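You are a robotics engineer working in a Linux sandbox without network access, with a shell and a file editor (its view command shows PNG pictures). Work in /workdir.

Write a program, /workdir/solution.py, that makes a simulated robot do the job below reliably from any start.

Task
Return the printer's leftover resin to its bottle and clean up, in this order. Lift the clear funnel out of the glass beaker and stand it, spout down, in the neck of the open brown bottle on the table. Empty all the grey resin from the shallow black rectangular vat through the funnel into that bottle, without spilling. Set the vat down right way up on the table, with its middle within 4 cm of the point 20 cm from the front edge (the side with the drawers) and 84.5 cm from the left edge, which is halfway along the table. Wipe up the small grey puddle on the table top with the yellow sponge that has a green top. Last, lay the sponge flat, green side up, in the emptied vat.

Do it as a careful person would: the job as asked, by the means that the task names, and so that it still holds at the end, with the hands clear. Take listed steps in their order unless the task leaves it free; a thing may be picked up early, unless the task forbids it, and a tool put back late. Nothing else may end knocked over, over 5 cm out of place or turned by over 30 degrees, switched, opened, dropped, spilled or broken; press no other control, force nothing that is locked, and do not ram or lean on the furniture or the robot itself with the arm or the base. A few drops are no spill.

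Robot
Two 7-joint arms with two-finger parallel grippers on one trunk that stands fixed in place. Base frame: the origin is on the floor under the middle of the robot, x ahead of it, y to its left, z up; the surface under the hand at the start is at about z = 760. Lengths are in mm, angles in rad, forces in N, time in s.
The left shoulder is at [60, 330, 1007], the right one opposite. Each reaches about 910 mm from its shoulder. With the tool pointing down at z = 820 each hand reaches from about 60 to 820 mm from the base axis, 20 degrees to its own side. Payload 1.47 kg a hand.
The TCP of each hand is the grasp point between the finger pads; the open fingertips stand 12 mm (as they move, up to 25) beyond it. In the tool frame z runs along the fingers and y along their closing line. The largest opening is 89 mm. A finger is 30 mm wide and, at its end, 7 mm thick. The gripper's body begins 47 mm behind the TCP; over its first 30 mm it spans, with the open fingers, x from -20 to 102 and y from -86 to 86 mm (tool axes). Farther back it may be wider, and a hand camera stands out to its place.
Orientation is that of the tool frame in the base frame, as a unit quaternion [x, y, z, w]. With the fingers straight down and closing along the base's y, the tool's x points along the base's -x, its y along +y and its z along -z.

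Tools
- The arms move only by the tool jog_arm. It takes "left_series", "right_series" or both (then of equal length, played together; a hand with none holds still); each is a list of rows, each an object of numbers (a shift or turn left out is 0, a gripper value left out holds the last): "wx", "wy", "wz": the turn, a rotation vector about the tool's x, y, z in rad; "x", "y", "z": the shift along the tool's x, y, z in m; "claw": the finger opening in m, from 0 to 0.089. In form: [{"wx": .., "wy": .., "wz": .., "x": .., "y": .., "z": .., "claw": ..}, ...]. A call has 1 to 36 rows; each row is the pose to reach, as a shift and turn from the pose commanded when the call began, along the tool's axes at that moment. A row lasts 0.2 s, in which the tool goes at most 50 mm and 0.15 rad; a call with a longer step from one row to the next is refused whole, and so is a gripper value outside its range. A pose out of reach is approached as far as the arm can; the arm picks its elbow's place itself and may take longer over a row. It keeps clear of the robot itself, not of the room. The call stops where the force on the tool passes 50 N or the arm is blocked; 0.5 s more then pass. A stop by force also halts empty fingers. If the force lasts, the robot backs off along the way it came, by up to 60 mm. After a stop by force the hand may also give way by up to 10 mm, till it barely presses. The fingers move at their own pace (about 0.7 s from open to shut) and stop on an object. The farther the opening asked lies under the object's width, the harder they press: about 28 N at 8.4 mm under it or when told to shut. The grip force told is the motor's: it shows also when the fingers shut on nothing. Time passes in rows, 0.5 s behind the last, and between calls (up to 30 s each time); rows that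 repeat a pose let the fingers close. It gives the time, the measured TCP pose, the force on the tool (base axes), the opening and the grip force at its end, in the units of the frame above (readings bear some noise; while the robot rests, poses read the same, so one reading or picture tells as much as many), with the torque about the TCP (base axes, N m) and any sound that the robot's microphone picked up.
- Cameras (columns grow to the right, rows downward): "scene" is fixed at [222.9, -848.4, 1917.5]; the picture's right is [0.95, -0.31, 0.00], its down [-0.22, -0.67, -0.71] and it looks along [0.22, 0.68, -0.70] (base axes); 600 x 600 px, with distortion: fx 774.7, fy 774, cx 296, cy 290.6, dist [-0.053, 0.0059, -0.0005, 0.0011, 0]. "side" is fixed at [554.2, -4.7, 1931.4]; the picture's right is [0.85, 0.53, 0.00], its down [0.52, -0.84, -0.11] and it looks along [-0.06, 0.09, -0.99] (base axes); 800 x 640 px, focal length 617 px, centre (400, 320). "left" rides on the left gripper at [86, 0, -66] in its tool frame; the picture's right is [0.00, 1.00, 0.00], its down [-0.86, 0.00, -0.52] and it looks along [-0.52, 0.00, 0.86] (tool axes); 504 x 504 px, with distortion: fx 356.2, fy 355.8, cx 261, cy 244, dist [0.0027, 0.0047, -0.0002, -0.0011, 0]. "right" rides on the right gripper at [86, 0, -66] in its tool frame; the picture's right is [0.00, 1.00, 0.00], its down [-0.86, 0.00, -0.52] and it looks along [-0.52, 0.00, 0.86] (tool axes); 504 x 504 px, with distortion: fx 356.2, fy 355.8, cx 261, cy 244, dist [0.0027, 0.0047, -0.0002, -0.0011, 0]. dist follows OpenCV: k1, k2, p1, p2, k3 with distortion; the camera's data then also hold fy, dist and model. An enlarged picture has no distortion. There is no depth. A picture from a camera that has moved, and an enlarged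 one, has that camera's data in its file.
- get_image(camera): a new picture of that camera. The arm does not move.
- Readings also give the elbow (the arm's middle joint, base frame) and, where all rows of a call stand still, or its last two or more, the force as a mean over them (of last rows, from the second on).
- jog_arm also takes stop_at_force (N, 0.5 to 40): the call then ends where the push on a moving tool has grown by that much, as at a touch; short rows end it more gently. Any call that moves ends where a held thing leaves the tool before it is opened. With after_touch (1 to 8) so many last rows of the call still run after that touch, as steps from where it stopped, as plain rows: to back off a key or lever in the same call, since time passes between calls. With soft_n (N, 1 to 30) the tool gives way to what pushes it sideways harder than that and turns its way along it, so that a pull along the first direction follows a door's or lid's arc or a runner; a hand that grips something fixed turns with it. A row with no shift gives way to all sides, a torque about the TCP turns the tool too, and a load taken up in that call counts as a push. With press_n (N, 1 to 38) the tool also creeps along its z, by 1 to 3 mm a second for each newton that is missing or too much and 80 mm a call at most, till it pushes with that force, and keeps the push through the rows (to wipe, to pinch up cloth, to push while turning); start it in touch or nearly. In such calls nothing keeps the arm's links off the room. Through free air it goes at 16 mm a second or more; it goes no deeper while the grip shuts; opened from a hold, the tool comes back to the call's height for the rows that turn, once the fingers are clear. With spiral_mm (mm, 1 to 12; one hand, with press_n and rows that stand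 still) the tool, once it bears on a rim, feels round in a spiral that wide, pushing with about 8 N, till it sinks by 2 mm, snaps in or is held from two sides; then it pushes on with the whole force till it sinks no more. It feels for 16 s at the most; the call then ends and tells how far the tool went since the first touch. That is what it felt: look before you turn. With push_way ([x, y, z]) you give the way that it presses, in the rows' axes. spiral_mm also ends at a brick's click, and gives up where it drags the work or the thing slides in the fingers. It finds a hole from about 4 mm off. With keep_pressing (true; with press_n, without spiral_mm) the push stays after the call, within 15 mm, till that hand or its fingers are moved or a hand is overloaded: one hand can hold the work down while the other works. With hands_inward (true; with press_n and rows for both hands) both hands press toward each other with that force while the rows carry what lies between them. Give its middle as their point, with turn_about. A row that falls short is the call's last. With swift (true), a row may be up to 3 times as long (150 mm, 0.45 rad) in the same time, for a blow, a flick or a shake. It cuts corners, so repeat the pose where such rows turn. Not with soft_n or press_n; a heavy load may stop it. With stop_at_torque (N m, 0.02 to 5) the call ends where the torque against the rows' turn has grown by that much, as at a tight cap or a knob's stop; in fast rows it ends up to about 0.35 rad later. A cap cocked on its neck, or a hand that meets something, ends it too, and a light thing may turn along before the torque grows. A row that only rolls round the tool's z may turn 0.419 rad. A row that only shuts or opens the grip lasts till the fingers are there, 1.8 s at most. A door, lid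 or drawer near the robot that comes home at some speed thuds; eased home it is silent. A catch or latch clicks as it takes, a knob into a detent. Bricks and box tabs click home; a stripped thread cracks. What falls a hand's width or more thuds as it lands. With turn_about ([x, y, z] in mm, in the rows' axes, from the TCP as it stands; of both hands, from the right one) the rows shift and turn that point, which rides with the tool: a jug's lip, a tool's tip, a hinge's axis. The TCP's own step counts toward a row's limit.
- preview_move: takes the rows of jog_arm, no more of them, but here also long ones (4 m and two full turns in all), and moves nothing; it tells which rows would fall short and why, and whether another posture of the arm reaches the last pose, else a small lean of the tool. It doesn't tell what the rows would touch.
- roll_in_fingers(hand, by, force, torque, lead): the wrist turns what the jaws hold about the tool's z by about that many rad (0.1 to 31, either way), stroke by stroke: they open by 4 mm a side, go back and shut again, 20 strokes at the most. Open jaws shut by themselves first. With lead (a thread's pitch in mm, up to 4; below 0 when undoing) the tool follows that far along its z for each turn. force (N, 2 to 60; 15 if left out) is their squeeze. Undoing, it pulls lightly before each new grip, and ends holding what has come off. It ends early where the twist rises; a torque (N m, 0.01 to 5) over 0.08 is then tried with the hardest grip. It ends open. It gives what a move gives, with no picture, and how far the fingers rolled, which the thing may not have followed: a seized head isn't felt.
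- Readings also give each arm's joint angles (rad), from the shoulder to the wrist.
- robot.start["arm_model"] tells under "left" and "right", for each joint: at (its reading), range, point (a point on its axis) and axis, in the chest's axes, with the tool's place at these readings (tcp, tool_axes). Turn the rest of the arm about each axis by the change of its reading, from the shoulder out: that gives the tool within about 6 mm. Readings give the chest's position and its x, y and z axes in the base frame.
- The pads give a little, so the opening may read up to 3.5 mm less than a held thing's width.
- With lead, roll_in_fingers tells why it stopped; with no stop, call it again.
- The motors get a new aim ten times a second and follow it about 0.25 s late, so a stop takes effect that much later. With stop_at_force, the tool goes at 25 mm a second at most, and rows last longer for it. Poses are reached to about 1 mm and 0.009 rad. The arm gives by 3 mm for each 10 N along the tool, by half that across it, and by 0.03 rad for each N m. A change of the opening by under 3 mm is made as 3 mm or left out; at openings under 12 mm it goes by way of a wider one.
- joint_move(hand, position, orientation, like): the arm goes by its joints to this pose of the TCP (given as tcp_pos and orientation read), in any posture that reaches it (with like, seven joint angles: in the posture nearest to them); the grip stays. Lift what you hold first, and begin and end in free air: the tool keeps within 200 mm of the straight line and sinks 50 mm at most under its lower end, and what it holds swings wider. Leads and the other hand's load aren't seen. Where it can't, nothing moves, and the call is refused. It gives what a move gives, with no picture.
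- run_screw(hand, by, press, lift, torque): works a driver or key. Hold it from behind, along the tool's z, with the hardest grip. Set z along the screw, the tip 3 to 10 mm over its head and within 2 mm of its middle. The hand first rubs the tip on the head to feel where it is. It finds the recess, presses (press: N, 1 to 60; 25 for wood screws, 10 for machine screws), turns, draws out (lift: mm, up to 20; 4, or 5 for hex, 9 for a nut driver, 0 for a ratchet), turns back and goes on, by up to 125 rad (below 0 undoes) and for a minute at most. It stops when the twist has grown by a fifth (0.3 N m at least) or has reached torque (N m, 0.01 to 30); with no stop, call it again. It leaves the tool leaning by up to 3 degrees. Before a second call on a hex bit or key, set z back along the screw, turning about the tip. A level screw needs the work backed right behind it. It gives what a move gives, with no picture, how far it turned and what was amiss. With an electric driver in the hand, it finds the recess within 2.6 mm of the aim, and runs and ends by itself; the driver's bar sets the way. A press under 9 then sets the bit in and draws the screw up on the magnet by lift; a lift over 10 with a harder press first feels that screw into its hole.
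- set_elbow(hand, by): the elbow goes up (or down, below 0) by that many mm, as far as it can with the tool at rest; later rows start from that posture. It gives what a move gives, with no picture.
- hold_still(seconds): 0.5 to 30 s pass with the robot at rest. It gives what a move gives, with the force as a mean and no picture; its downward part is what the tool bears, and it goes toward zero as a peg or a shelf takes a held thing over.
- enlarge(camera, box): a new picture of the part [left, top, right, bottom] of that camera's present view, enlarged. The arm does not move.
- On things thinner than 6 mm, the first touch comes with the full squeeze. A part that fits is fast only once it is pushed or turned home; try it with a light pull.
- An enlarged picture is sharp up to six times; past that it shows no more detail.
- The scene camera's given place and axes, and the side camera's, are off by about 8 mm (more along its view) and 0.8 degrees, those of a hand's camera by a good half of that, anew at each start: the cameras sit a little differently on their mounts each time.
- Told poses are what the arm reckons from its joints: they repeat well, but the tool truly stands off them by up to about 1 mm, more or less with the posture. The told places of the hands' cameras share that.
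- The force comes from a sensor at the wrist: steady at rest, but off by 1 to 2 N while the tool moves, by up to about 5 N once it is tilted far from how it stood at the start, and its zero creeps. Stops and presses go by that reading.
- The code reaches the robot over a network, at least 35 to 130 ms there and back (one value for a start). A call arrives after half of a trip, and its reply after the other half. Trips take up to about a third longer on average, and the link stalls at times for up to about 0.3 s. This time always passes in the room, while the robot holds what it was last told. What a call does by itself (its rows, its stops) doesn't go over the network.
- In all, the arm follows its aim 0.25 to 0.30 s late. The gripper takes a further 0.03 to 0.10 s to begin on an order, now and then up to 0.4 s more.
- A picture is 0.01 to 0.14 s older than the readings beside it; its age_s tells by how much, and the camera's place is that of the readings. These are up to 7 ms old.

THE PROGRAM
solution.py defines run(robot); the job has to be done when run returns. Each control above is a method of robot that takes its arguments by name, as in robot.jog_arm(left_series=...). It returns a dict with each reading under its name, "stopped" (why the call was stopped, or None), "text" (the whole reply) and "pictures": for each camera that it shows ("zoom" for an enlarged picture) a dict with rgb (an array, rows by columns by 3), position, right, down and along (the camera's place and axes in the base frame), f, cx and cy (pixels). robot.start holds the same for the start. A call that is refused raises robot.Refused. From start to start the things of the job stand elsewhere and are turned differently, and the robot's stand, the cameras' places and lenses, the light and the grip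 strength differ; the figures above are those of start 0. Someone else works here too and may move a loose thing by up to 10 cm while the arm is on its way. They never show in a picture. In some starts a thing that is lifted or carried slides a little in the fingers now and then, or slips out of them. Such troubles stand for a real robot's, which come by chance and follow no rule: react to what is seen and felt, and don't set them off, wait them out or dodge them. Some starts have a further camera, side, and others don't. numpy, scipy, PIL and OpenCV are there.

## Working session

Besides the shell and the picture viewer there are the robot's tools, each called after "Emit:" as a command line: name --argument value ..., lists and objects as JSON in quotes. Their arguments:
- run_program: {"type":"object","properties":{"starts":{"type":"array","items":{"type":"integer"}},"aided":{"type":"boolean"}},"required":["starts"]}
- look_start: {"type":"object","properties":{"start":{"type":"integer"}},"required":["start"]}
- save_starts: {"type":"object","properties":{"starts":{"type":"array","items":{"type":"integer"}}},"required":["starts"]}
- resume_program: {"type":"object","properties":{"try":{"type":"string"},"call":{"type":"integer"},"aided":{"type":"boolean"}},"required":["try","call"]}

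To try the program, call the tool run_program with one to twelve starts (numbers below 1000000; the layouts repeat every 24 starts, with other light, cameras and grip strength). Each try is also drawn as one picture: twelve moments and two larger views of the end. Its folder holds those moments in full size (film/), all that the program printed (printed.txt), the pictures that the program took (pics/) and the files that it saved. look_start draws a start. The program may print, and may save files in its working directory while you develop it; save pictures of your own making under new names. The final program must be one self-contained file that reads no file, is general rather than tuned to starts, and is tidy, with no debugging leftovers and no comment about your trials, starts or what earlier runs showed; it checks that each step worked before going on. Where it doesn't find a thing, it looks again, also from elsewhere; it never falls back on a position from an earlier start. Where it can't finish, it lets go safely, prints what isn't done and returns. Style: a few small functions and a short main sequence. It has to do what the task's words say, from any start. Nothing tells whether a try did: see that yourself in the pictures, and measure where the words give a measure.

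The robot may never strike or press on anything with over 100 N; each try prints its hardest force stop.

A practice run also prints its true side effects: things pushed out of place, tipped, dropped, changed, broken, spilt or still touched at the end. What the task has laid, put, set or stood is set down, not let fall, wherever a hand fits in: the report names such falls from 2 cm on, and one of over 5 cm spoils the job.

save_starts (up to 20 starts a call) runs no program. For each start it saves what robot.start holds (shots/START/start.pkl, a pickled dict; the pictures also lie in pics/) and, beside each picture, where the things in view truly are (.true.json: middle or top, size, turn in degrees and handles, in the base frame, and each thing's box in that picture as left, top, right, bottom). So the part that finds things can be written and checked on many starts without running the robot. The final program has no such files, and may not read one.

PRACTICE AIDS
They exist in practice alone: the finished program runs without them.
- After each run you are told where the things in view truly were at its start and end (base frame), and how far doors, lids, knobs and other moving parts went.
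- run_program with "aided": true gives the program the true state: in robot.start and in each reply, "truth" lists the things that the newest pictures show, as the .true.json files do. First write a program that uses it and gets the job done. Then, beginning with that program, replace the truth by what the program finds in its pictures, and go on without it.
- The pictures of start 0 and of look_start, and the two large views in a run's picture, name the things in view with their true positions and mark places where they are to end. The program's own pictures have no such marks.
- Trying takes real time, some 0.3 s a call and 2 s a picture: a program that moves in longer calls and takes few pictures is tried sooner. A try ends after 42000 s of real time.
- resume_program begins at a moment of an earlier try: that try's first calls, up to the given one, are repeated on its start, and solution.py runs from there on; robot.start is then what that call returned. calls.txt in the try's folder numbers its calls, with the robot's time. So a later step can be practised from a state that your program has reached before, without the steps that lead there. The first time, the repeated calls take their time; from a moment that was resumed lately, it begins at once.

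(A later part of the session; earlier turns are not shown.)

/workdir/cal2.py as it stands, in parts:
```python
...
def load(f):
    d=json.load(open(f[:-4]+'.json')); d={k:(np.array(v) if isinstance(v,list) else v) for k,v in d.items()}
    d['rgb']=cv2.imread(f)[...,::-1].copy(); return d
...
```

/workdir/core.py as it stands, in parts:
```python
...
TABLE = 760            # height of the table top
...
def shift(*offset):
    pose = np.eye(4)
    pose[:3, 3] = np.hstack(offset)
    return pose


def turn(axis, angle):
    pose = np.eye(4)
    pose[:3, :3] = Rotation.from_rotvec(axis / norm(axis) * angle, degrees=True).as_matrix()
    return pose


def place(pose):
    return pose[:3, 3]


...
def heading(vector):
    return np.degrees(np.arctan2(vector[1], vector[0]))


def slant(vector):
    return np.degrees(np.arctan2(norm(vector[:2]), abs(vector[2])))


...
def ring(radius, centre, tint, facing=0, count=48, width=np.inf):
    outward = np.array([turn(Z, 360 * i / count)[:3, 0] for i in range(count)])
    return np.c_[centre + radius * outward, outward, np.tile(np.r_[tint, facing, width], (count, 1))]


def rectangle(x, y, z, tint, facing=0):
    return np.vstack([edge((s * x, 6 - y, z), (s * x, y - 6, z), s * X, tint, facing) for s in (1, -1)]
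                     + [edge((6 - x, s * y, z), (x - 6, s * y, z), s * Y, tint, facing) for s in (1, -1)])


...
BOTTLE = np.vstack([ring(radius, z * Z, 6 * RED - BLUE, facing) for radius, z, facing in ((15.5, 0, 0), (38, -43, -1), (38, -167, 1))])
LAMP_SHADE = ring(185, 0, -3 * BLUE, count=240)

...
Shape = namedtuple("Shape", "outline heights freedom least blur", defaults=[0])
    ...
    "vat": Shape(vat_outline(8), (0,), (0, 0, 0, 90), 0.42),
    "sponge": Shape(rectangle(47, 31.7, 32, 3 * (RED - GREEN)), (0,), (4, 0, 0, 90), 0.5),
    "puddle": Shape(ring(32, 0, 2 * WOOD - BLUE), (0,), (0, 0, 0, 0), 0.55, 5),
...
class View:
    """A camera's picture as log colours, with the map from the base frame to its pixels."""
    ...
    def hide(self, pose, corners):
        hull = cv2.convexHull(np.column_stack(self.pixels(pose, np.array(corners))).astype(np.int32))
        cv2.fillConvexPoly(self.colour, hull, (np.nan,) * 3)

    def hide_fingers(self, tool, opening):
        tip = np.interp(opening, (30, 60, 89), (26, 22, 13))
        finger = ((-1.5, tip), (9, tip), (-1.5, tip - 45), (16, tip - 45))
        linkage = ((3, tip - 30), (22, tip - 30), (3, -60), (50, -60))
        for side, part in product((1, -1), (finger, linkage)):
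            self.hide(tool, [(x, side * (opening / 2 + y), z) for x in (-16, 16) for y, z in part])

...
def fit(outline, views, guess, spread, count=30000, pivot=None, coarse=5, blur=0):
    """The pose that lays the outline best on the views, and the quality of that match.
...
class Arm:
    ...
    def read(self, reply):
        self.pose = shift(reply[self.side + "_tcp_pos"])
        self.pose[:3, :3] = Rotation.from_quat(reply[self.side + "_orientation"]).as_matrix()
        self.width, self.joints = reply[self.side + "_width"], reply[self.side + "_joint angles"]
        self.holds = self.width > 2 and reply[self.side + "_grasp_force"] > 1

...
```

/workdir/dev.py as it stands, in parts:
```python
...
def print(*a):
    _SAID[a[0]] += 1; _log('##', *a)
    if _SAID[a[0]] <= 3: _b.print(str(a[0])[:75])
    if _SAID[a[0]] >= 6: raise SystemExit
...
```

Emit:
run_program --starts '[139,123,137,143,124,122]' --aided true

```text
start 139: the program ran to its end; ended at 369 s after 124 calls; force stops 0; side effects: none; picture: runs/029_start139/film.png
truly, at the start (base frame, mm): funnel middle [540.0, 195.0, 831.0], turned -90.0 degrees; resin vat middle [575.0, -270.0, 773.0], turned 92.0 degrees; grey resin bottle middle [723.0, 47.0, 844.0], turned 178.0 degrees; table top top [682.0, -187.0, 760.0], turned -90.0 degrees; sponge middle [570.0, 80.0, 776.0]; vat top [575.0, -270.0, 764.0], turned 92.0 degrees
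truly, at the end (base frame, mm): funnel middle [723.0, 42.0, 934.0], turned -98.0 degrees; resin vat middle [482.0, -195.0, 773.0], turned 155.0 degrees; grey resin bottle middle [723.0, 46.0, 844.0], turned 178.0 degrees; table top top [682.0, -187.0, 760.0], turned -90.0 degrees; sponge middle [486.0, -195.0, 778.0]; vat top [482.0, -195.0, 764.0], turned 155.0 degrees; wash tub lid middle [615.0, -462.0, 852.0], turned -90.0 degrees
truly, parts that move: left table drawer slides from 0 (shut) to 330 (open) mm: 0 at the start, 0 to 0 on the way, 0 at the end; printer up button slides from 0 (shut) to 2 (open) mm: -0 at the start, -0 to -0 on the way, -0 at the end; printer home button slides from 0 (shut) to 2 (open) mm: -0 at the start, -0 to -0 on the way, -0 at the end; printer power switch slides from 0 (shut) to 9 (open) mm: -0 at the start, -0 to -0 on the way, -0 at the end; printer print button slides from 0 (shut) to 2 (open) mm: -0 at the start, -0 to -0 on the way, -0 at the end; printer clean button slides from 0 (shut) to 2 (open) mm: -0 at the start, -0 to -0 on the way, -0 at the end; middle table drawer slides from 0 (shut) to 330 (open) mm: 0 at the start, 0 to 0 on the way, 0 at the end; spray trigger turns from 0 (shut) to 26 (open) degrees: -0 at the start, -0 to -0 on the way, -0 at the end
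Done.

start 123: the program ran to its end; ended at 520 s after 164 calls; force stops 0; side effects: none; picture: runs/029_start123/film.png
truly, at the start (base frame, mm): funnel middle [440.0, 245.0, 831.0], turned -90.0 degrees; resin vat middle [473.0, -195.0, 773.0], turned 21.0 degrees; grey resin bottle middle [607.0, 155.0, 844.0], turned 143.0 degrees; table top top [582.0, -137.0, 760.0], turned -90.0 degrees; sponge middle [451.0, 141.0, 776.0]; vat top [473.0, -195.0, 764.0], turned 21.0 degrees
truly, at the end (base frame, mm): funnel middle [606.0, 150.0, 933.0], turned -97.0 degrees; resin vat middle [389.0, -136.0, 773.0], turned -29.0 degrees; grey resin bottle middle [607.0, 155.0, 844.0], turned 143.0 degrees; table top top [582.0, -137.0, 760.0], turned -90.0 degrees; sponge middle [384.0, -134.0, 778.0]; vat top [389.0, -136.0, 764.0], turned -29.0 degrees; wash tub lid middle [515.0, -412.0, 852.0], turned -90.0 degrees; alcohol wash tub middle [515.0, -412.0, 802.0], turned -90.0 degrees; printed plaque middle [603.0, 541.0, 844.0], turned -121.0 degrees; spray trigger middle [621.0, -366.0, 924.0], turned to -0.0 degrees (shut 0.0, open 26.0); small easel middle [602.0, 542.0, 821.0], turned -121.0 degrees; lab beaker middle [439.0, 252.0, 807.0], turned -90.0 degrees; clean paper towel middle [535.0, -628.0, 760.0], its own corners [[436.0, -526.0, 760.0], [444.0, -736.0, 760.0], [633.0, -730.0, 760.0], [626.0, -520.0, 760.0]], 100% lying open; easel back leg middle [636.0, 521.0, 819.0], turned to -0.0 degrees (shut 0.0, open 34.0)
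truly, parts that move: easel back leg turns from 0 (shut) to 34 (open) degrees: -0 at the start, -0 to -0 on the way, -0 at the end; spray trigger turns from 0 (shut) to 26 (open) degrees: -0 at the start, -0 to -0 on the way, -0 at the end; right vat clamp turns from 0 (shut) to 90 (open) degrees: 0 at the start, 0 to 0 on the way, 0 at the end; printer power switch slides from 0 (shut) to 9 (open) mm: -0 at the start, -0 to -0 on the way, -0 at the end; lamp swing arm turns from 0 (shut) to 80 (open) degrees: 80 at the start, 80 to 80 on the way, 80 at the end; left table drawer slides from 0 (shut) to 330 (open) mm: 0 at the start, 0 to 0 on the way, 0 at the end; printer print button slides from 0 (shut) to 2 (open) mm: -0 at the start, -0 to -0 on the way, -0 at the end; printer clean button slides from 0 (shut) to 2 (open) mm: -0 at the start, -0 to -0 on the way, -0 at the end
Looking again: the vat has slid in the fingers
Done.

start 137: the program ran to its end; ended at 439 s after 138 calls; force stops 0; side effects: none; picture: runs/029_start137/film.png
truly, at the start (base frame, mm): funnel middle [490.0, 245.0, 831.0], turned -90.0 degrees; resin vat middle [513.0, -183.0, 773.0], turned 175.0 degrees; grey resin bottle middle [669.0, 134.0, 844.0], turned -180.0 degrees; table top top [632.0, -137.0, 760.0], turned -90.0 degrees; sponge middle [556.0, 140.0, 776.0]; vat top [513.0, -183.0, 764.0], turned 175.0 degrees; lab beaker middle [490.0, 252.0, 807.0], turned -90.0 degrees
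truly, at the end (base frame, mm): funnel middle [669.0, 129.0, 933.0], turned -90.0 degrees; resin vat middle [431.0, -138.0, 773.0], turned 155.0 degrees; grey resin bottle middle [669.0, 133.0, 844.0], turned -180.0 degrees; table top top [632.0, -137.0, 760.0], turned -90.0 degrees; sponge middle [440.0, -140.0, 778.0]; vat top [431.0, -138.0, 764.0], turned 155.0 degrees; wash tub lid middle [565.0, -412.0, 852.0], turned -90.0 degrees; alcohol wash tub middle [565.0, -412.0, 802.0], turned -90.0 degrees; lab beaker middle [490.0, 252.0, 807.0], turned -89.0 degrees; printed plaque middle [653.0, 541.0, 844.0], turned -121.0 degrees
truly, parts that move: spray trigger turns from 0 (shut) to 26 (open) degrees: -0 at the start, -0 to -0 on the way, -0 at the end; lamp swing arm turns from 0 (shut) to 80 (open) degrees: 80 at the start, 80 to 80 on the way, 80 at the end; left table drawer slides from 0 (shut) to 330 (open) mm: 0 at the start, 0 to 0 on the way, 0 at the end; easel back leg turns from 0 (shut) to 34 (open) degrees: -0 at the start, -0 to -0 on the way, -0 at the end; right vat clamp turns from 0 (shut) to 90 (open) degrees: 0 at the start, 0 to 0 on the way, 0 at the end; printer power switch slides from 0 (shut) to 9 (open) mm: -0 at the start, -0 to -0 on the way, -0 at the end; printer print button slides from 0 (shut) to 2 (open) mm: -0 at the start, -0 to -0 on the way, -0 at the end; printer clean button slides from 0 (shut) to 2 (open) mm: -0 at the start, -0 to -0 on the way, -0 at the end
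Looking again: the sponge is not to be seen where it should be
Done.

start 143: the program ran to its end; ended at 471 s after 143 calls; force stops 0; side effects: none; picture: runs/029_start143/film.png
truly, at the start (base frame, mm): funnel middle [490.0, 295.0, 831.0], turned -90.0 degrees; resin vat middle [545.0, -132.0, 773.0], turned -162.0 degrees; grey resin bottle middle [689.0, 209.0, 844.0], turned -98.0 degrees; table top top [632.0, -87.0, 760.0], turned -90.0 degrees; sponge middle [570.0, 198.0, 776.0]; vat top [545.0, -132.0, 764.0], turned -162.0 degrees; lab beaker middle [490.0, 302.0, 807.0], turned -90.0 degrees
truly, at the end (base frame, mm): funnel middle [689.0, 204.0, 933.0], turned -98.0 degrees; resin vat middle [437.0, -95.0, 773.0], turned 157.0 degrees; grey resin bottle middle [689.0, 209.0, 844.0], turned -98.0 degrees; table top top [632.0, -87.0, 760.0], turned -90.0 degrees; sponge middle [442.0, -95.0, 778.0]; vat top [437.0, -95.0, 764.0], turned 157.0 degrees; wash tub lid middle [565.0, -362.0, 852.0], turned -90.0 degrees; lab beaker middle [490.0, 301.0, 807.0], turned -92.0 degrees; alcohol wash tub middle [565.0, -362.0, 802.0], turned -90.0 degrees
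truly, parts that move: spray trigger turns from 0 (shut) to 26 (open) degrees: -0 at the start, -0 to -0 on the way, -0 at the end; lamp swing arm turns from 0 (shut) to 80 (open) degrees: 80 at the start, 80 to 80 on the way, 80 at the end; easel back leg turns from 0 (shut) to 34 (open) degrees: -0 at the start, -0 to -0 on the way, -0 at the end; right vat clamp turns from 0 (shut) to 90 (open) degrees: 0 at the start, 0 to 0 on the way, 0 at the end; printer power switch slides from 0 (shut) to 9 (open) mm: -0 at the start, -0 to -0 on the way, -0 at the end; printer print button slides from 0 (shut) to 2 (open) mm: -0 at the start, -0 to -0 on the way, -0 at the end; printer clean button slides from 0 (shut) to 2 (open) mm: -0 at the start, -0 to -0 on the way, -0 at the end; middle table drawer slides from 0 (shut) to 330 (open) mm: 0 at the start, 0 to 0 on the way, 0 at the end
Looking again: stopped in row 36 (left hand): the held thing left the tool;
Looking again: the sponge is not to be seen where it should be
Done.

start 124: the program ran to its end; ended at 384 s after 123 calls; force stops 0; side effects: none; picture: runs/029_start124/film.png
truly, at the start (base frame, mm): funnel middle [540.0, 295.0, 831.0], turned -90.0 degrees; resin bottle top [693.0, 205.0, 764.0], turned 31.0 degrees; resin vat middle [568.0, -165.0, 773.0], turned -159.0 degrees; grey resin bottle middle [693.0, 205.0, 844.0], turned 31.0 degrees; table top top [682.0, -87.0, 760.0], turned -90.0 degrees; sponge middle [431.0, 306.0, 776.0]; vat top [568.0, -165.0, 764.0], turned -159.0 degrees
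truly, at the end (base frame, mm): funnel middle [693.0, 200.0, 933.0], turned -99.0 degrees; resin vat middle [481.0, -91.0, 773.0], turned 157.0 degrees; grey resin bottle middle [693.0, 205.0, 844.0], turned 31.0 degrees; table top top [682.0, -87.0, 760.0], turned -90.0 degrees; sponge middle [482.0, -95.0, 778.0]; vat top [481.0, -91.0, 764.0], turned 157.0 degrees; wash tub lid middle [615.0, -362.0, 852.0], turned -90.0 degrees; lab beaker middle [540.0, 302.0, 807.0], turned -91.0 degrees
truly, parts that move: spray trigger turns from 0 (shut) to 26 (open) degrees: -0 at the start, -0 to -0 on the way, -0 at the end; easel back leg turns from 0 (shut) to 34 (open) degrees: -0 at the start, -0 to -0 on the way, -0 at the end; printer power switch slides from 0 (shut) to 9 (open) mm: -0 at the start, -0 to -0 on the way, -0 at the end; printer print button slides from 0 (shut) to 2 (open) mm: -0 at the start, -0 to -0 on the way, -0 at the end; printer clean button slides from 0 (shut) to 2 (open) mm: -0 at the start, -0 to -0 on the way, -0 at the end; right vat clamp turns from 0 (shut) to 90 (open) degrees: 0 at the start, 0 to 0 on the way, 0 at the end; printer home button slides from 0 (shut) to 2 (open) mm: -0 at the start, -0 to -0 on the way, -0 at the end; lamp swing arm turns from 0 (shut) to 80 (open) degrees: 80 at the start, 80 to 80 on the way, 80 at the end
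Done.

start 122: the program ran to its end; ended at 375 s after 125 calls; force stops 0; side effects: none; picture: runs/029_start122/film.png
truly, at the start (base frame, mm): funnel middle [490.0, 296.0, 831.0], turned -90.0 degrees; resin bottle top [658.0, 220.0, 764.0], turned 98.0 degrees; resin vat middle [508.0, -155.0, 773.0], turned 108.0 degrees; grey resin bottle middle [658.0, 220.0, 844.0], turned 98.0 degrees; table top top [633.0, -86.0, 760.0], turned -90.0 degrees; sponge middle [520.0, 180.0, 776.0]; vat top [508.0, -155.0, 764.0], turned 108.0 degrees
truly, at the end (base frame, mm): funnel middle [657.0, 216.0, 934.0], turned -100.0 degrees; resin vat middle [432.0, -89.0, 773.0], turned 156.0 degrees; grey resin bottle middle [658.0, 220.0, 844.0], turned 99.0 degrees; table top top [633.0, -86.0, 760.0], turned -90.0 degrees; sponge middle [439.0, -90.0, 778.0]; vat top [432.0, -89.0, 764.0], turned 156.0 degrees; wash tub lid middle [565.0, -362.0, 852.0], turned -90.0 degrees; lab beaker middle [489.0, 302.0, 807.0], turned -90.0 degrees; alcohol wash tub middle [565.0, -362.0, 802.0], turned -90.0 degrees; clean paper towel middle [585.0, -578.0, 760.0], its own corners [[486.0, -476.0, 760.0], [494.0, -686.0, 760.0], [684.0, -680.0, 760.0], [676.0, -470.0, 760.0]], 100% lying open
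truly, parts that move: spray trigger turns from 0 (shut) to 26 (open) degrees: -0 at the start, -0 to -0 on the way, -0 at the end; lamp swing arm turns from 0 (shut) to 80 (open) degrees: 80 at the start, 80 to 80 on the way, 80 at the end; printer up button slides from 0 (shut) to 2 (open) mm: -0 at the start, -0 to -0 on the way, -0 at the end; printer home button slides from 0 (shut) to 2 (open) mm: -0 at the start, -0 to -0 on the way, -0 at the end; printer clean button slides from 0 (shut) to 2 (open) mm: -0 at the start, -0 to -0 on the way, -0 at the end; right vat clamp turns from 0 (shut) to 90 (open) degrees: 0 at the start, 0 to 0 on the way, 0 at the end; printer power switch slides from 0 (shut) to 9 (open) mm: -0 at the start, -0 to -0 on the way, -0 at the end; printer print button slides from 0 (shut) to 2 (open) mm: -0 at the start, -0 to -0 on the way, -0 at the end
Done.
```

```bash
cd /workdir; for s in 139 123 137 143 124 122; do echo "== $s"; grep -E '^@@|^##|grey|leant|^lower' runs/029_start$s/log.txt | tail -14 | cut -c1-150; done; echo; grep -v '^  [lr] ' runs/029_start137/log.txt | tail -48 | cut -c1-150
```

```text
== 139
lower 5
@@ open [ -35. -329.   26.] h16 z776 w 27.7 tcp z816 slant30
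@@ shut [ -35. -329.   26.] h16 z776 w 41.4 tcp z816 slant30
@@ open [-1. -0. 25.] h16 z776 w 77.5 tcp z799 slant23
@@ shut [-1. -1. 28.] h17 z776 w 44.1 tcp z802 slant23
@@ over [-3. -1. 32.] h20 z837 w 43.3 tcp z867 slant23
lower 6
@@ before wipe [-2. -1. 30.] h17 z777 w 43.7 tcp z805 slant23
@@ after wipe [-0.  1. 25.] h17 z776 w 44.1 tcp z799 slant23
    grey 2544
    grey 0
@@ over [-2. -1. 32.] h19 z842 w 43.3 tcp z872 slant23
lower 6
## Done.
== 123
@@ shut [ -66. -230.   14.] h16 z776 w 41.6 tcp z821 slant30
lower 5
@@ open [ -64. -330.    8.] h16 z776 w 27.5 tcp z816 slant30
@@ shut [ -64. -330.    8.] h16 z776 w 41.6 tcp z816 slant30
@@ open [-3.  0. 21.] h16 z776 w 77.9 tcp z797 slant12
@@ shut [-3. -1. 24.] h17 z776 w 45.1 tcp z800 slant12
@@ over [-2.  2. 30.] h18 z835 w 44.3 tcp z863 slant12
lower 9
@@ before wipe [-2.  3. 28.] h18 z777 w 44.7 tcp z804 slant12
@@ after wipe [-2.  5. 22.] h17 z776 w 45.1 tcp z797 slant12
    grey 0
@@ over [-1.  2. 29.] h18 z839 w 44.3 tcp z867 slant12
lower 8
## Done.
== 137
lower 4
@@ open [ -12. -250.   37.] h16 z776 w 27.6 tcp z815 slant30
@@ shut [ -12. -250.   37.] h16 z776 w 41.6 tcp z815 slant30
@@ open [-4.  1. 28.] h16 z776 w 78.0 tcp z800 slant23
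@@ shut [-3.  2. 31.] h17 z776 w 43.9 tcp z803 slant24
@@ over [-2.  2. 35.] h20 z837 w 42.9 tcp z868 slant23
lower 7
@@ before wipe [-3.  3. 34.] h19 z777 w 43.2 tcp z806 slant23
@@ after wipe [-4.  6. 29.] h18 z776 w 43.2 tcp z800 slant24
    grey 0
@@ over [-2.  4. 36.] h21 z840 w 42.9 tcp z872 slant23
lower 7
## Looking again: the sponge is not to be seen where it should be
## Done.
== 143
## Looking again: stopped in row 36 (left hand): the held thing left the tool; the commanded pose is now the measured one
@@ open [ -94. -268.  218.] h16 z776 w 28.1 tcp z1012 slant30
@@ shut [ -94. -268.  218.] h16 z776 w 42.0 tcp z1012 slant30
@@ open [-4.  0. 28.] h16 z776 w 78.0 tcp z800 slant23
@@ shut [-4.  2. 31.] h17 z776 w 43.2 tcp z803 slant24
@@ over [-2.  3. 36.] h21 z835 w 41.6 tcp z867 slant23
lower 9
@@ before wipe [-3.  3. 35.] h19 z777 w 39.2 tcp z808 slant23
@@ after wipe [-5.  6. 31.] h18 z776 w 43.2 tcp z801 slant23
    grey 36
@@ over [-2.  3. 37.] h21 z839 w 43.2 tcp z871 slant23
lower 7
## Looking again: the sponge is not to be seen where it should be
## Done.
== 124
lower -0
lower -0
@@ open [-176. -299.  -58.] h16 z776 w 27.6 tcp z811 slant30
@@ shut [-176. -299.  -58.] h16 z776 w 41.6 tcp z811 slant30
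@@ open [-3. -2. 30.] h16 z776 w 78.0 tcp z800 slant46
@@ shut [-4.  0. 33.] h17 z776 w 44.5 tcp z801 slant47
@@ over [-6.  1. 36.] h20 z838 w 43.6 tcp z867 slant46
lower 4
@@ before wipe [-3.  2. 35.] h17 z777 w 43.9 tcp z803 slant46
@@ after wipe [ 1.  5. 30.] h19 z776 w 44.5 tcp z795 slant46
    grey 0
@@ over [-6.  2. 37.] h20 z842 w 43.6 tcp z871 slant46
lower 4
## Done.
== 122
lower -0
@@ open [ -28. -325.   23.] h16 z776 w 27.5 tcp z811 slant30
@@ shut [ -28. -325.   23.] h16 z776 w 41.5 tcp z811 slant30
@@ open [-1.  1. 25.] h16 z776 w 77.5 tcp z799 slant23
@@ shut [-1. -1. 27.] h17 z776 w 43.5 tcp z801 slant23
@@ over [-3. -2. 31.] h19 z838 w 43.2 tcp z867 slant23
lower 5
@@ before wipe [-2. -1. 30.] h18 z777 w 43.5 tcp z805 slant23
@@ after wipe [ 0. -0. 25.] h16 z776 w 44.0 tcp z798 slant23
    grey 2144
    grey 0
@@ over [-2. -2. 32.] h19 z841 w 43.2 tcp z870 slant23
lower 4
## Done.

look 27 drains 
lower 4
@@ open [ -12. -250.   37.] h16 z776 w 27.6 tcp z815 slant30
@@ shut [ -12. -250.   37.] h16 z776 w 41.6 tcp z815 slant30
look 28 put res[ 433 -135  773] t0
    fit locate vat [ 435. -136.  760.] yaw-26 tilt0 q0.71 d [-1. -1.  0.] ERR [ 2. -1.  0.]
look 29 approach 
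    fit locate sponge [553. 140. 761.] yaw-178 tilt0 q0.86 d [6. 0. 1.] ERR [-3.  0.  1.]
look 30 approach 
    fit locate sponge [551. 139. 762.] yaw-178 tilt0 q0.61 d [2. 1. 2.] ERR [-5. -1.  2.]
look 31 approach 
    fit locate sponge [549. 139. 759.] yaw-178 tilt0 q0.43 d [ 2. -0. -1.] ERR [-7. -1. -1.]
@@ open [-4.  1. 28.] h16 z776 w 78.0 tcp z800 slant23
@@ shut [-3.  2. 31.] h17 z776 w 43.9 tcp z803 slant24
@@ over [-2.  2. 35.] h20 z837 w 42.9 tcp z868 slant23
lower 7
@@ before wipe [-3.  3. 34.] h19 z777 w 43.2 tcp z806 slant23
@@ after wipe [-4.  6. 29.] h18 z776 w 43.2 tcp z800 slant24
look 32 look_past_sponge spo[ 249   65 1090] tNone
    grey 0
look 33 look_past_sponge spo[ 342 -187 1091] tNone
    fit locate vat [ 438. -137.  760.] yaw-26 tilt0 q0.71 d [3. 1. 0.] ERR [ 5. -2.  0.]
@@ over [-2.  4. 36.] h21 z840 w 42.9 tcp z872 slant23
lower 7
look 34 put res[ 431 -138  773] t0 spo[ 440 -140  778] tNone
    cal [-2.8  3.1  0.1] q0.75
    fit locate sponge [ 436. -138.  761.] yaw154 tilt0 q0.37 d [1. 1. 1.] ERR [-4.  2. -1.]
## Looking again: the sponge is not to be seen where it should be
look 35 survey 
    cal [-3.8  0.3 -1.5] q0.66
look 36 survey 
    cal [-3.7  0.  -1.1] q0.62
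look 37 survey 
    cal [-3.6 -0.2 -1.1] q0.76
look 38 survey 
    cal [-2.8  3.2 -0.3] q0.44
look 39 survey 
    cal [-3.6  3.5 -0.7] q0.63
look 40 survey 
    cal [-3.3  3.5  0.1] q0.40
    edges [0.75, 0.93]
    fit survey corner [239. 713. 760.] yaw-0 tilt0 q0.69 d  
    fit survey funnel [406. -95. 877.] yaw-0 tilt9 q0.30 d  ERR [-263. -228.  -99.]
    fit survey funnel [670. 134. 976.] yaw0 tilt2 q0.78 d  ERR [1. 0. 0.]
    fit survey bottle [756. 299. 928.] yaw0 tilt0 q0.37 d  ERR [ 87. 166.   0.]
    fit survey vat [ 433. -134.  760.] yaw-26 tilt0 q0.69 d  ERR [2. 4. 0.]
    fit survey sponge [ 442. -137.  756.] yaw-26 tilt0 q0.61 d  ERR [ 2.  3. -6.]
## Done.
```

```bash
cd /workdir && python sh.py 029_start137 '[29,30,31,32,33,34]' ; cat sh.py
```

```text
import sys,glob,pickle,numpy as np,cv2
def load(run,n): return pickle.load(open(glob.glob(f'runs/{run}/d{n:02d}_*.pkl')[0],'rb'))
if __name__=='__main__':
    run=sys.argv[1]; ns=eval(sys.argv[2]); box=eval(sys.argv[3]) if len(sys.argv)>3 else None
    cols=int(sys.argv[4]) if len(sys.argv)>4 else min(4,len(ns)); W=min(504,1400//cols)
    ims=[]
    for n in ns:
        im=load(run,n)['pic']['rgb']
        if box: im=im[box[1]:box[3],box[0]:box[2]]
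        im=cv2.resize(im,(W,int(W*im.shape[0]/im.shape[1])),interpolation=cv2.INTER_CUBIC).copy()
        cv2.putText(im,str(n),(4,16),0,.55,(255,255,0),2); ims.append(im)
    while len(ims)%cols: ims.append(ims[0]*0)
    cv2.imwrite('v/a.png',np.vstack([np.hstack(ims[i:i+cols]) for i in range(0,len(ims),cols)])[...,::-1])
```

View /workdir/v/a.png

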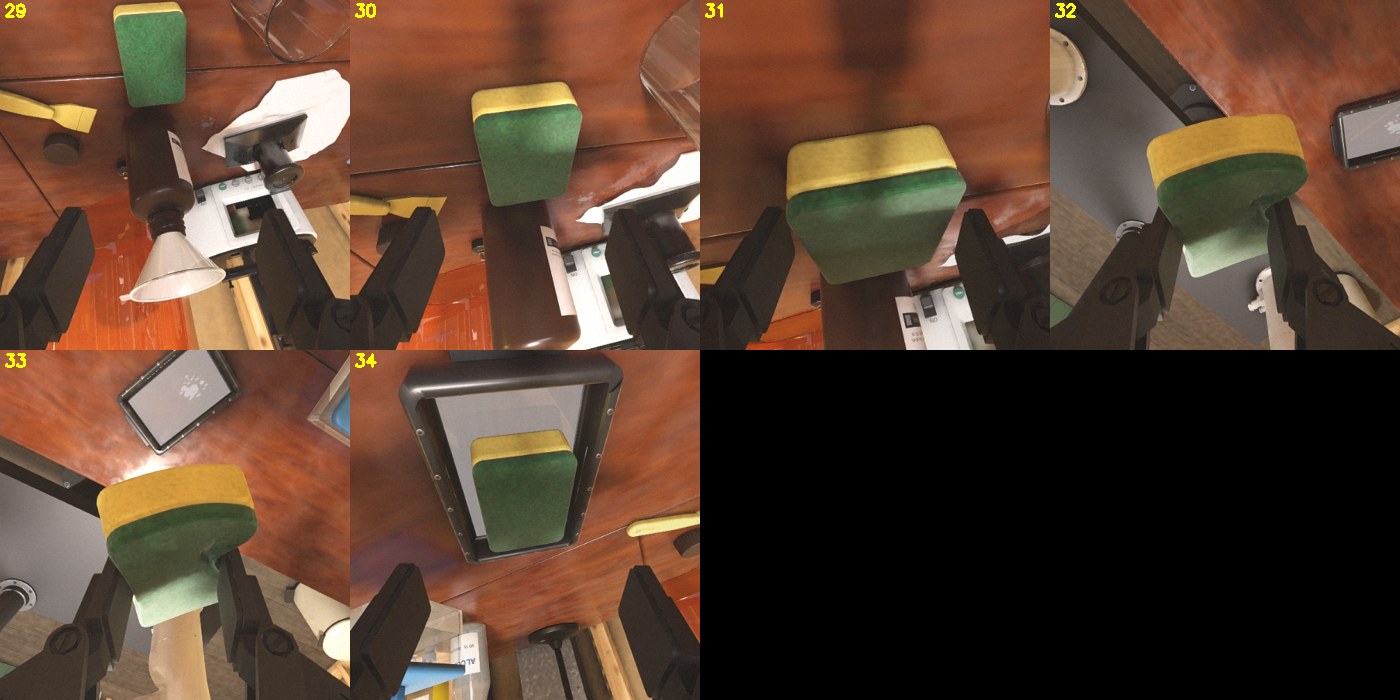

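```bash
cd /workdir && cat > sp1.py <<'EOF'
import sys, glob, pickle
from core import *
from multiprocessing import Pool
T=3*(RED-GREEN)
OUT={'old':rectangle(47,31.7,32,T)}
for z in (24,26): OUT['z%d'%z]=np.vstack([rectangle(47,31.7,32,T,-1),rectangle(47,31.7,z,T,1)])
def one(f):
    d=pickle.load(open(f,'rb')); t=d['truth'].get('sponge')
    if not t or d['width']<70 or t['top_z']-t['centre'][2]>17: return
    c=np.array(t['corners']); e=max((c[1]-c[0],c[2]-c[1],c[3]-c[2]),key=lambda v:norm(v[:2]))
    v=View(d['pic'],d['pose'][:3,:3]@d['cal']); v.hide_fingers(d['pose'],d['width'])
    C=np.array(t['centre'])-16*Z
    if norm(v.eye-C)>330: return
    g=shift(C[:2],TABLE)@turn(Z,heading(e)); r=[]
    for k,o in OUT.items():
        P,q=fit(o,[v],g,(130,130,4,0,0,90),50000); r+=[norm((place(P)-C)[:2]),q]
    return f,norm(v.eye-C),slant(v.eye-C),r
if __name__=='__main__':
    F=[f for r in ('029*','023*','022*','021*','019*') for p in ('approach','put') for f in sorted(glob.glob(f'runs/{r}/d*_{p}.pkl'))]
    R=[r for r in Pool(4).map(one,F) if r]
    A=np.array([r[3] for r in R]); print(len(R),list(OUT))
    np.set_printoptions(precision=2,suppress=True)
    print('mean',A.mean(0)); print('min',A.min(0)); print('max',A.max(0))
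    for r in R:
        if min(r[3][1::2])<0.55 or max(r[3][::2])>6.5: print(r[0][5:],int(r[1]),int(r[2]),np.array(r[3]))
EOF
nproc; OMP_NUM_THREADS=1 timeout 550 python sp1.py
```

```text
2
99 ['old', 'z24', 'z26']
mean [1.7  0.75 1.63 0.74 1.31 0.75]
min [0.19 0.36 0.18 0.37 0.17 0.38]
max [6.87 0.95 4.52 0.95 3.74 0.95]
029_start137/d30_approach.pkl 196 44 [5.19 0.61 1.8  0.54 0.63 0.58]
029_start137/d31_approach.pkl 137 56 [6.86 0.44 4.37 0.43 1.58 0.47]
029_start143/d36_approach.pkl 137 57 [6.87 0.42 4.52 0.45 1.55 0.48]
029_start122/d35_put.pkl 193 11 [0.79 0.5  0.76 0.5  0.74 0.5 ]
029_start137/d34_put.pkl 201 43 [4.33 0.37 3.71 0.38 1.45 0.4 ]
029_start143/d39_put.pkl 204 44 [5.14 0.37 2.32 0.37 0.86 0.38]
022_start89/d50_approach.pkl 123 49 [3.71 0.44 3.9  0.49 2.44 0.49]
022_start54/d34_put.pkl 200 6 [0.61 0.45 0.61 0.45 0.61 0.45]
022_start89/d54_put.pkl 196 36 [1.68 0.41 3.56 0.41 2.32 0.42]
019_start65/d30_approach.pkl 120 49 [3.94 0.43 3.76 0.44 1.95 0.48]
019_start65/d34_put.pkl 190 38 [2.79 0.36 1.73 0.39 0.53 0.4 ]
019_start72/d56_put.pkl 202 25 [0.61 0.53 2.03 0.55 1.51 0.55]
```

```bash
cd /workdir && cat > sp2.py <<'EOF'
import sys, glob, pickle
from core import *
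from multiprocessing import Pool
OUT={}
for w in (3,5):
    T=w*(RED-GREEN); OUT['w%d'%w]=np.vstack([rectangle(47,31.7,32,T,-1),rectangle(47,31.7,26,T,1)])
def one(f):
    d=pickle.load(open(f,'rb')); t=d['truth'].get('sponge')
    v=View(d['pic'],d['pose'][:3,:3]@d['cal']); v.hide_fingers(d['pose'],d['width'])
    if d['width']<70 and 'put' in f and d['pose'][2,3]<900:
        C=np.array(d['truth']['resin vat']['centre']); g=shift(C[:2],TABLE)
        if t and norm(np.array(t['centre'])-C)<220: return
        return 'neg',f,[x for o in OUT.values() for x in (0,fit(o,[v],g,(130,130,4,0,0,90),50000)[1])]
    if not t or d['width']<70 or t['top_z']-t['centre'][2]>17: return
    c=np.array(t['corners']); e=max((c[1]-c[0],c[2]-c[1],c[3]-c[2]),key=lambda v:norm(v[:2]))
    C=np.array(t['centre'])-16*Z
    if norm(v.eye-C)>330: return
    g=shift(C[:2],TABLE)@turn(Z,heading(e)); r=[]
    for k,o in OUT.items():
        P,q=fit(o,[v],g,(130,130,4,0,0,90),50000); r+=[norm((place(P)-C)[:2]),q]
    return 'pos',f,r
if __name__=='__main__':
    F=[f for r in ('029*','023*','022*','021*','019*') for p in ('approach','put') for f in sorted(glob.glob(f'runs/{r}/d*_{p}.pkl'))]
    R=[r for r in Pool(2).map(one,F) if r]
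    np.set_printoptions(precision=2,suppress=True)
    for kind in ('pos','neg'):
        A=np.array([r[2] for r in R if r[0]==kind]); print(kind,len(A),'mean',A.mean(0),'min',A.min(0),'max',A.max(0))
EOF
OMP_NUM_THREADS=1 timeout 550 python sp2.py
cat > sp3.py <<'EOF'
import sys, glob, pickle
from core import *
from multiprocessing import Pool
OUT={'old':rectangle(47,31.7,32,3*(RED-GREEN))}
for w in (3,5):
    T=w*(RED-GREEN); OUT['w%d'%w]=np.vstack([rectangle(47,31.7,32,T,-1),rectangle(47,31.7,26,T,1)])
def one(run):
    D=[pickle.load(open(f,'rb')) for f in sorted(glob.glob(run+'/d*_survey.pkl'))]
    out=[]
    for k in range(0,len(D)-5,6):
        V=[];t=None
        for d in D[k:k+6]:
            v=View(d['pic'],d['pose'][:3,:3]@d['cal']); v.hide_fingers(d['pose'],d['width']); V.append(v); t=d['truth'].get('sponge',t)
        if t is None: continue
        C=np.array(t['centre'])-16*Z; r=[]
        for o in OUT.values():
            P,q=fit(o,V,shift(550,50,TABLE),(350,400,4,0,0,90),114000); r+=[norm((place(P)-C)[:2]),q]
        for v in V: v.hide(shift(C),list(product((-60,60),(-60,60),(0,35))))
        r+=[fit(o,V,shift(550,50,TABLE),(350,400,4,0,0,90),114000)[1] for o in OUT.values()]
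        out.append((run,k,np.round(r,2)))
    return out
if __name__=='__main__':
    np.set_printoptions(precision=2,suppress=True)
    for o in Pool(2).map(one,sorted(glob.glob('runs/029*'))+sorted(glob.glob('runs/022*'))):
        for x in o: print(*x)
EOF
```

```text
pos 99 mean [1.31 0.75 1.37 0.88] min [0.17 0.38 0.11 0.55] max [3.74 0.95 7.01 0.99]
neg 20 mean [0.   0.41 0.   0.52] min [0.   0.34 0.   0.44] max [0.   0.44 0.   0.55]
```

```bash
cd /workdir && OMP_NUM_THREADS=1 timeout 570 python sp3.py
```

```text
runs/029_start122 0 [2.19 0.89 2.21 0.9  2.42 0.98 0.46 0.45 0.42]
runs/029_start123 0 [1.34 0.93 1.34 0.94 1.49 0.99 0.34 0.25 0.36]
runs/029_start123 6 [0.9  0.93 0.93 0.94 0.89 0.99 0.36 0.35 0.44]
runs/029_start124 0 [2.19 0.92 2.27 0.92 1.67 0.99 0.29 0.3  0.49]
runs/029_start137 0 [2.71 0.87 3.13 0.88 3.31 0.97 0.38 0.35 0.41]
runs/029_start137 6 [3.87 0.61 3.72 0.6  3.73 0.81 0.36 0.35 0.41]
runs/029_start139 0 [1.42 0.83 1.12 0.84 1.17 0.96 0.26 0.38 0.42]
runs/029_start143 0 [1.62 0.91 1.98 0.92 2.14 0.99 0.37 0.37 0.48]
runs/029_start143 6 [2.1  0.89 2.24 0.9  2.56 0.98 0.33 0.33 0.41]
runs/029_start143 12 [3.52 0.7  3.87 0.68 3.75 0.88 0.23 0.23 0.33]
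runs/022_start124 0 [2.29 0.92 2.06 0.92 1.55 0.99 0.31 0.3  0.48]
runs/022_start54 0 [0.12 0.89 1.15 0.89 1.18 0.98 0.39 0.39 0.5 ]
runs/022_start89 0 [1.55 0.9  1.8  0.89 1.8  0.98 0.36 0.27 0.33]
runs/022_start89 6 [1.22 0.86 1.29 0.87 1.12 0.96 0.37 0.37 0.35]
runs/022_start89 12 [1.8  0.9  2.07 0.91 1.99 0.98 0.29 0.28 0.41]
runs/022_start95 0 [2.18 0.9  1.96 0.89 1.88 0.98 0.37 0.37 0.48]
```

```bash
cd /workdir && python - <<'EOF'
s=open('core.py').read()
def rep(a,b):
    global s
    assert s.count(a)==1,(s.count(a),a); s=s.replace(a,b)
rep('''LAMP_SHADE = ring(''','''GREEN_TOP = np.vstack([rectangle(47, 31.7, z, 4 * (RED - GREEN), facing) for z, facing in ((32, -1), (26, 1))])
LAMP_SHADE = ring(''')
rep('''Shape(rectangle(47, 31.7, 32, 3 * (RED - GREEN)), (0,), (4, 0, 0, 90), 0.5)''','''Shape(GREEN_TOP, (0,), (4, 0, 0, 90), 0.56)''')
open('core.py','w').write(s)
EOF
python -m pyflakes core.py 2>/dev/null; python -c "import core" && cp core.py solution.py && cp core.py core_030.py && rm -f log.txt; awk 'length>130' core.py | wc -l; ls runs | grep -o 'start[0-9]*' | sed 's/start//' | sort -n | uniq | tail -3
```

```text
1
141
142
143
```

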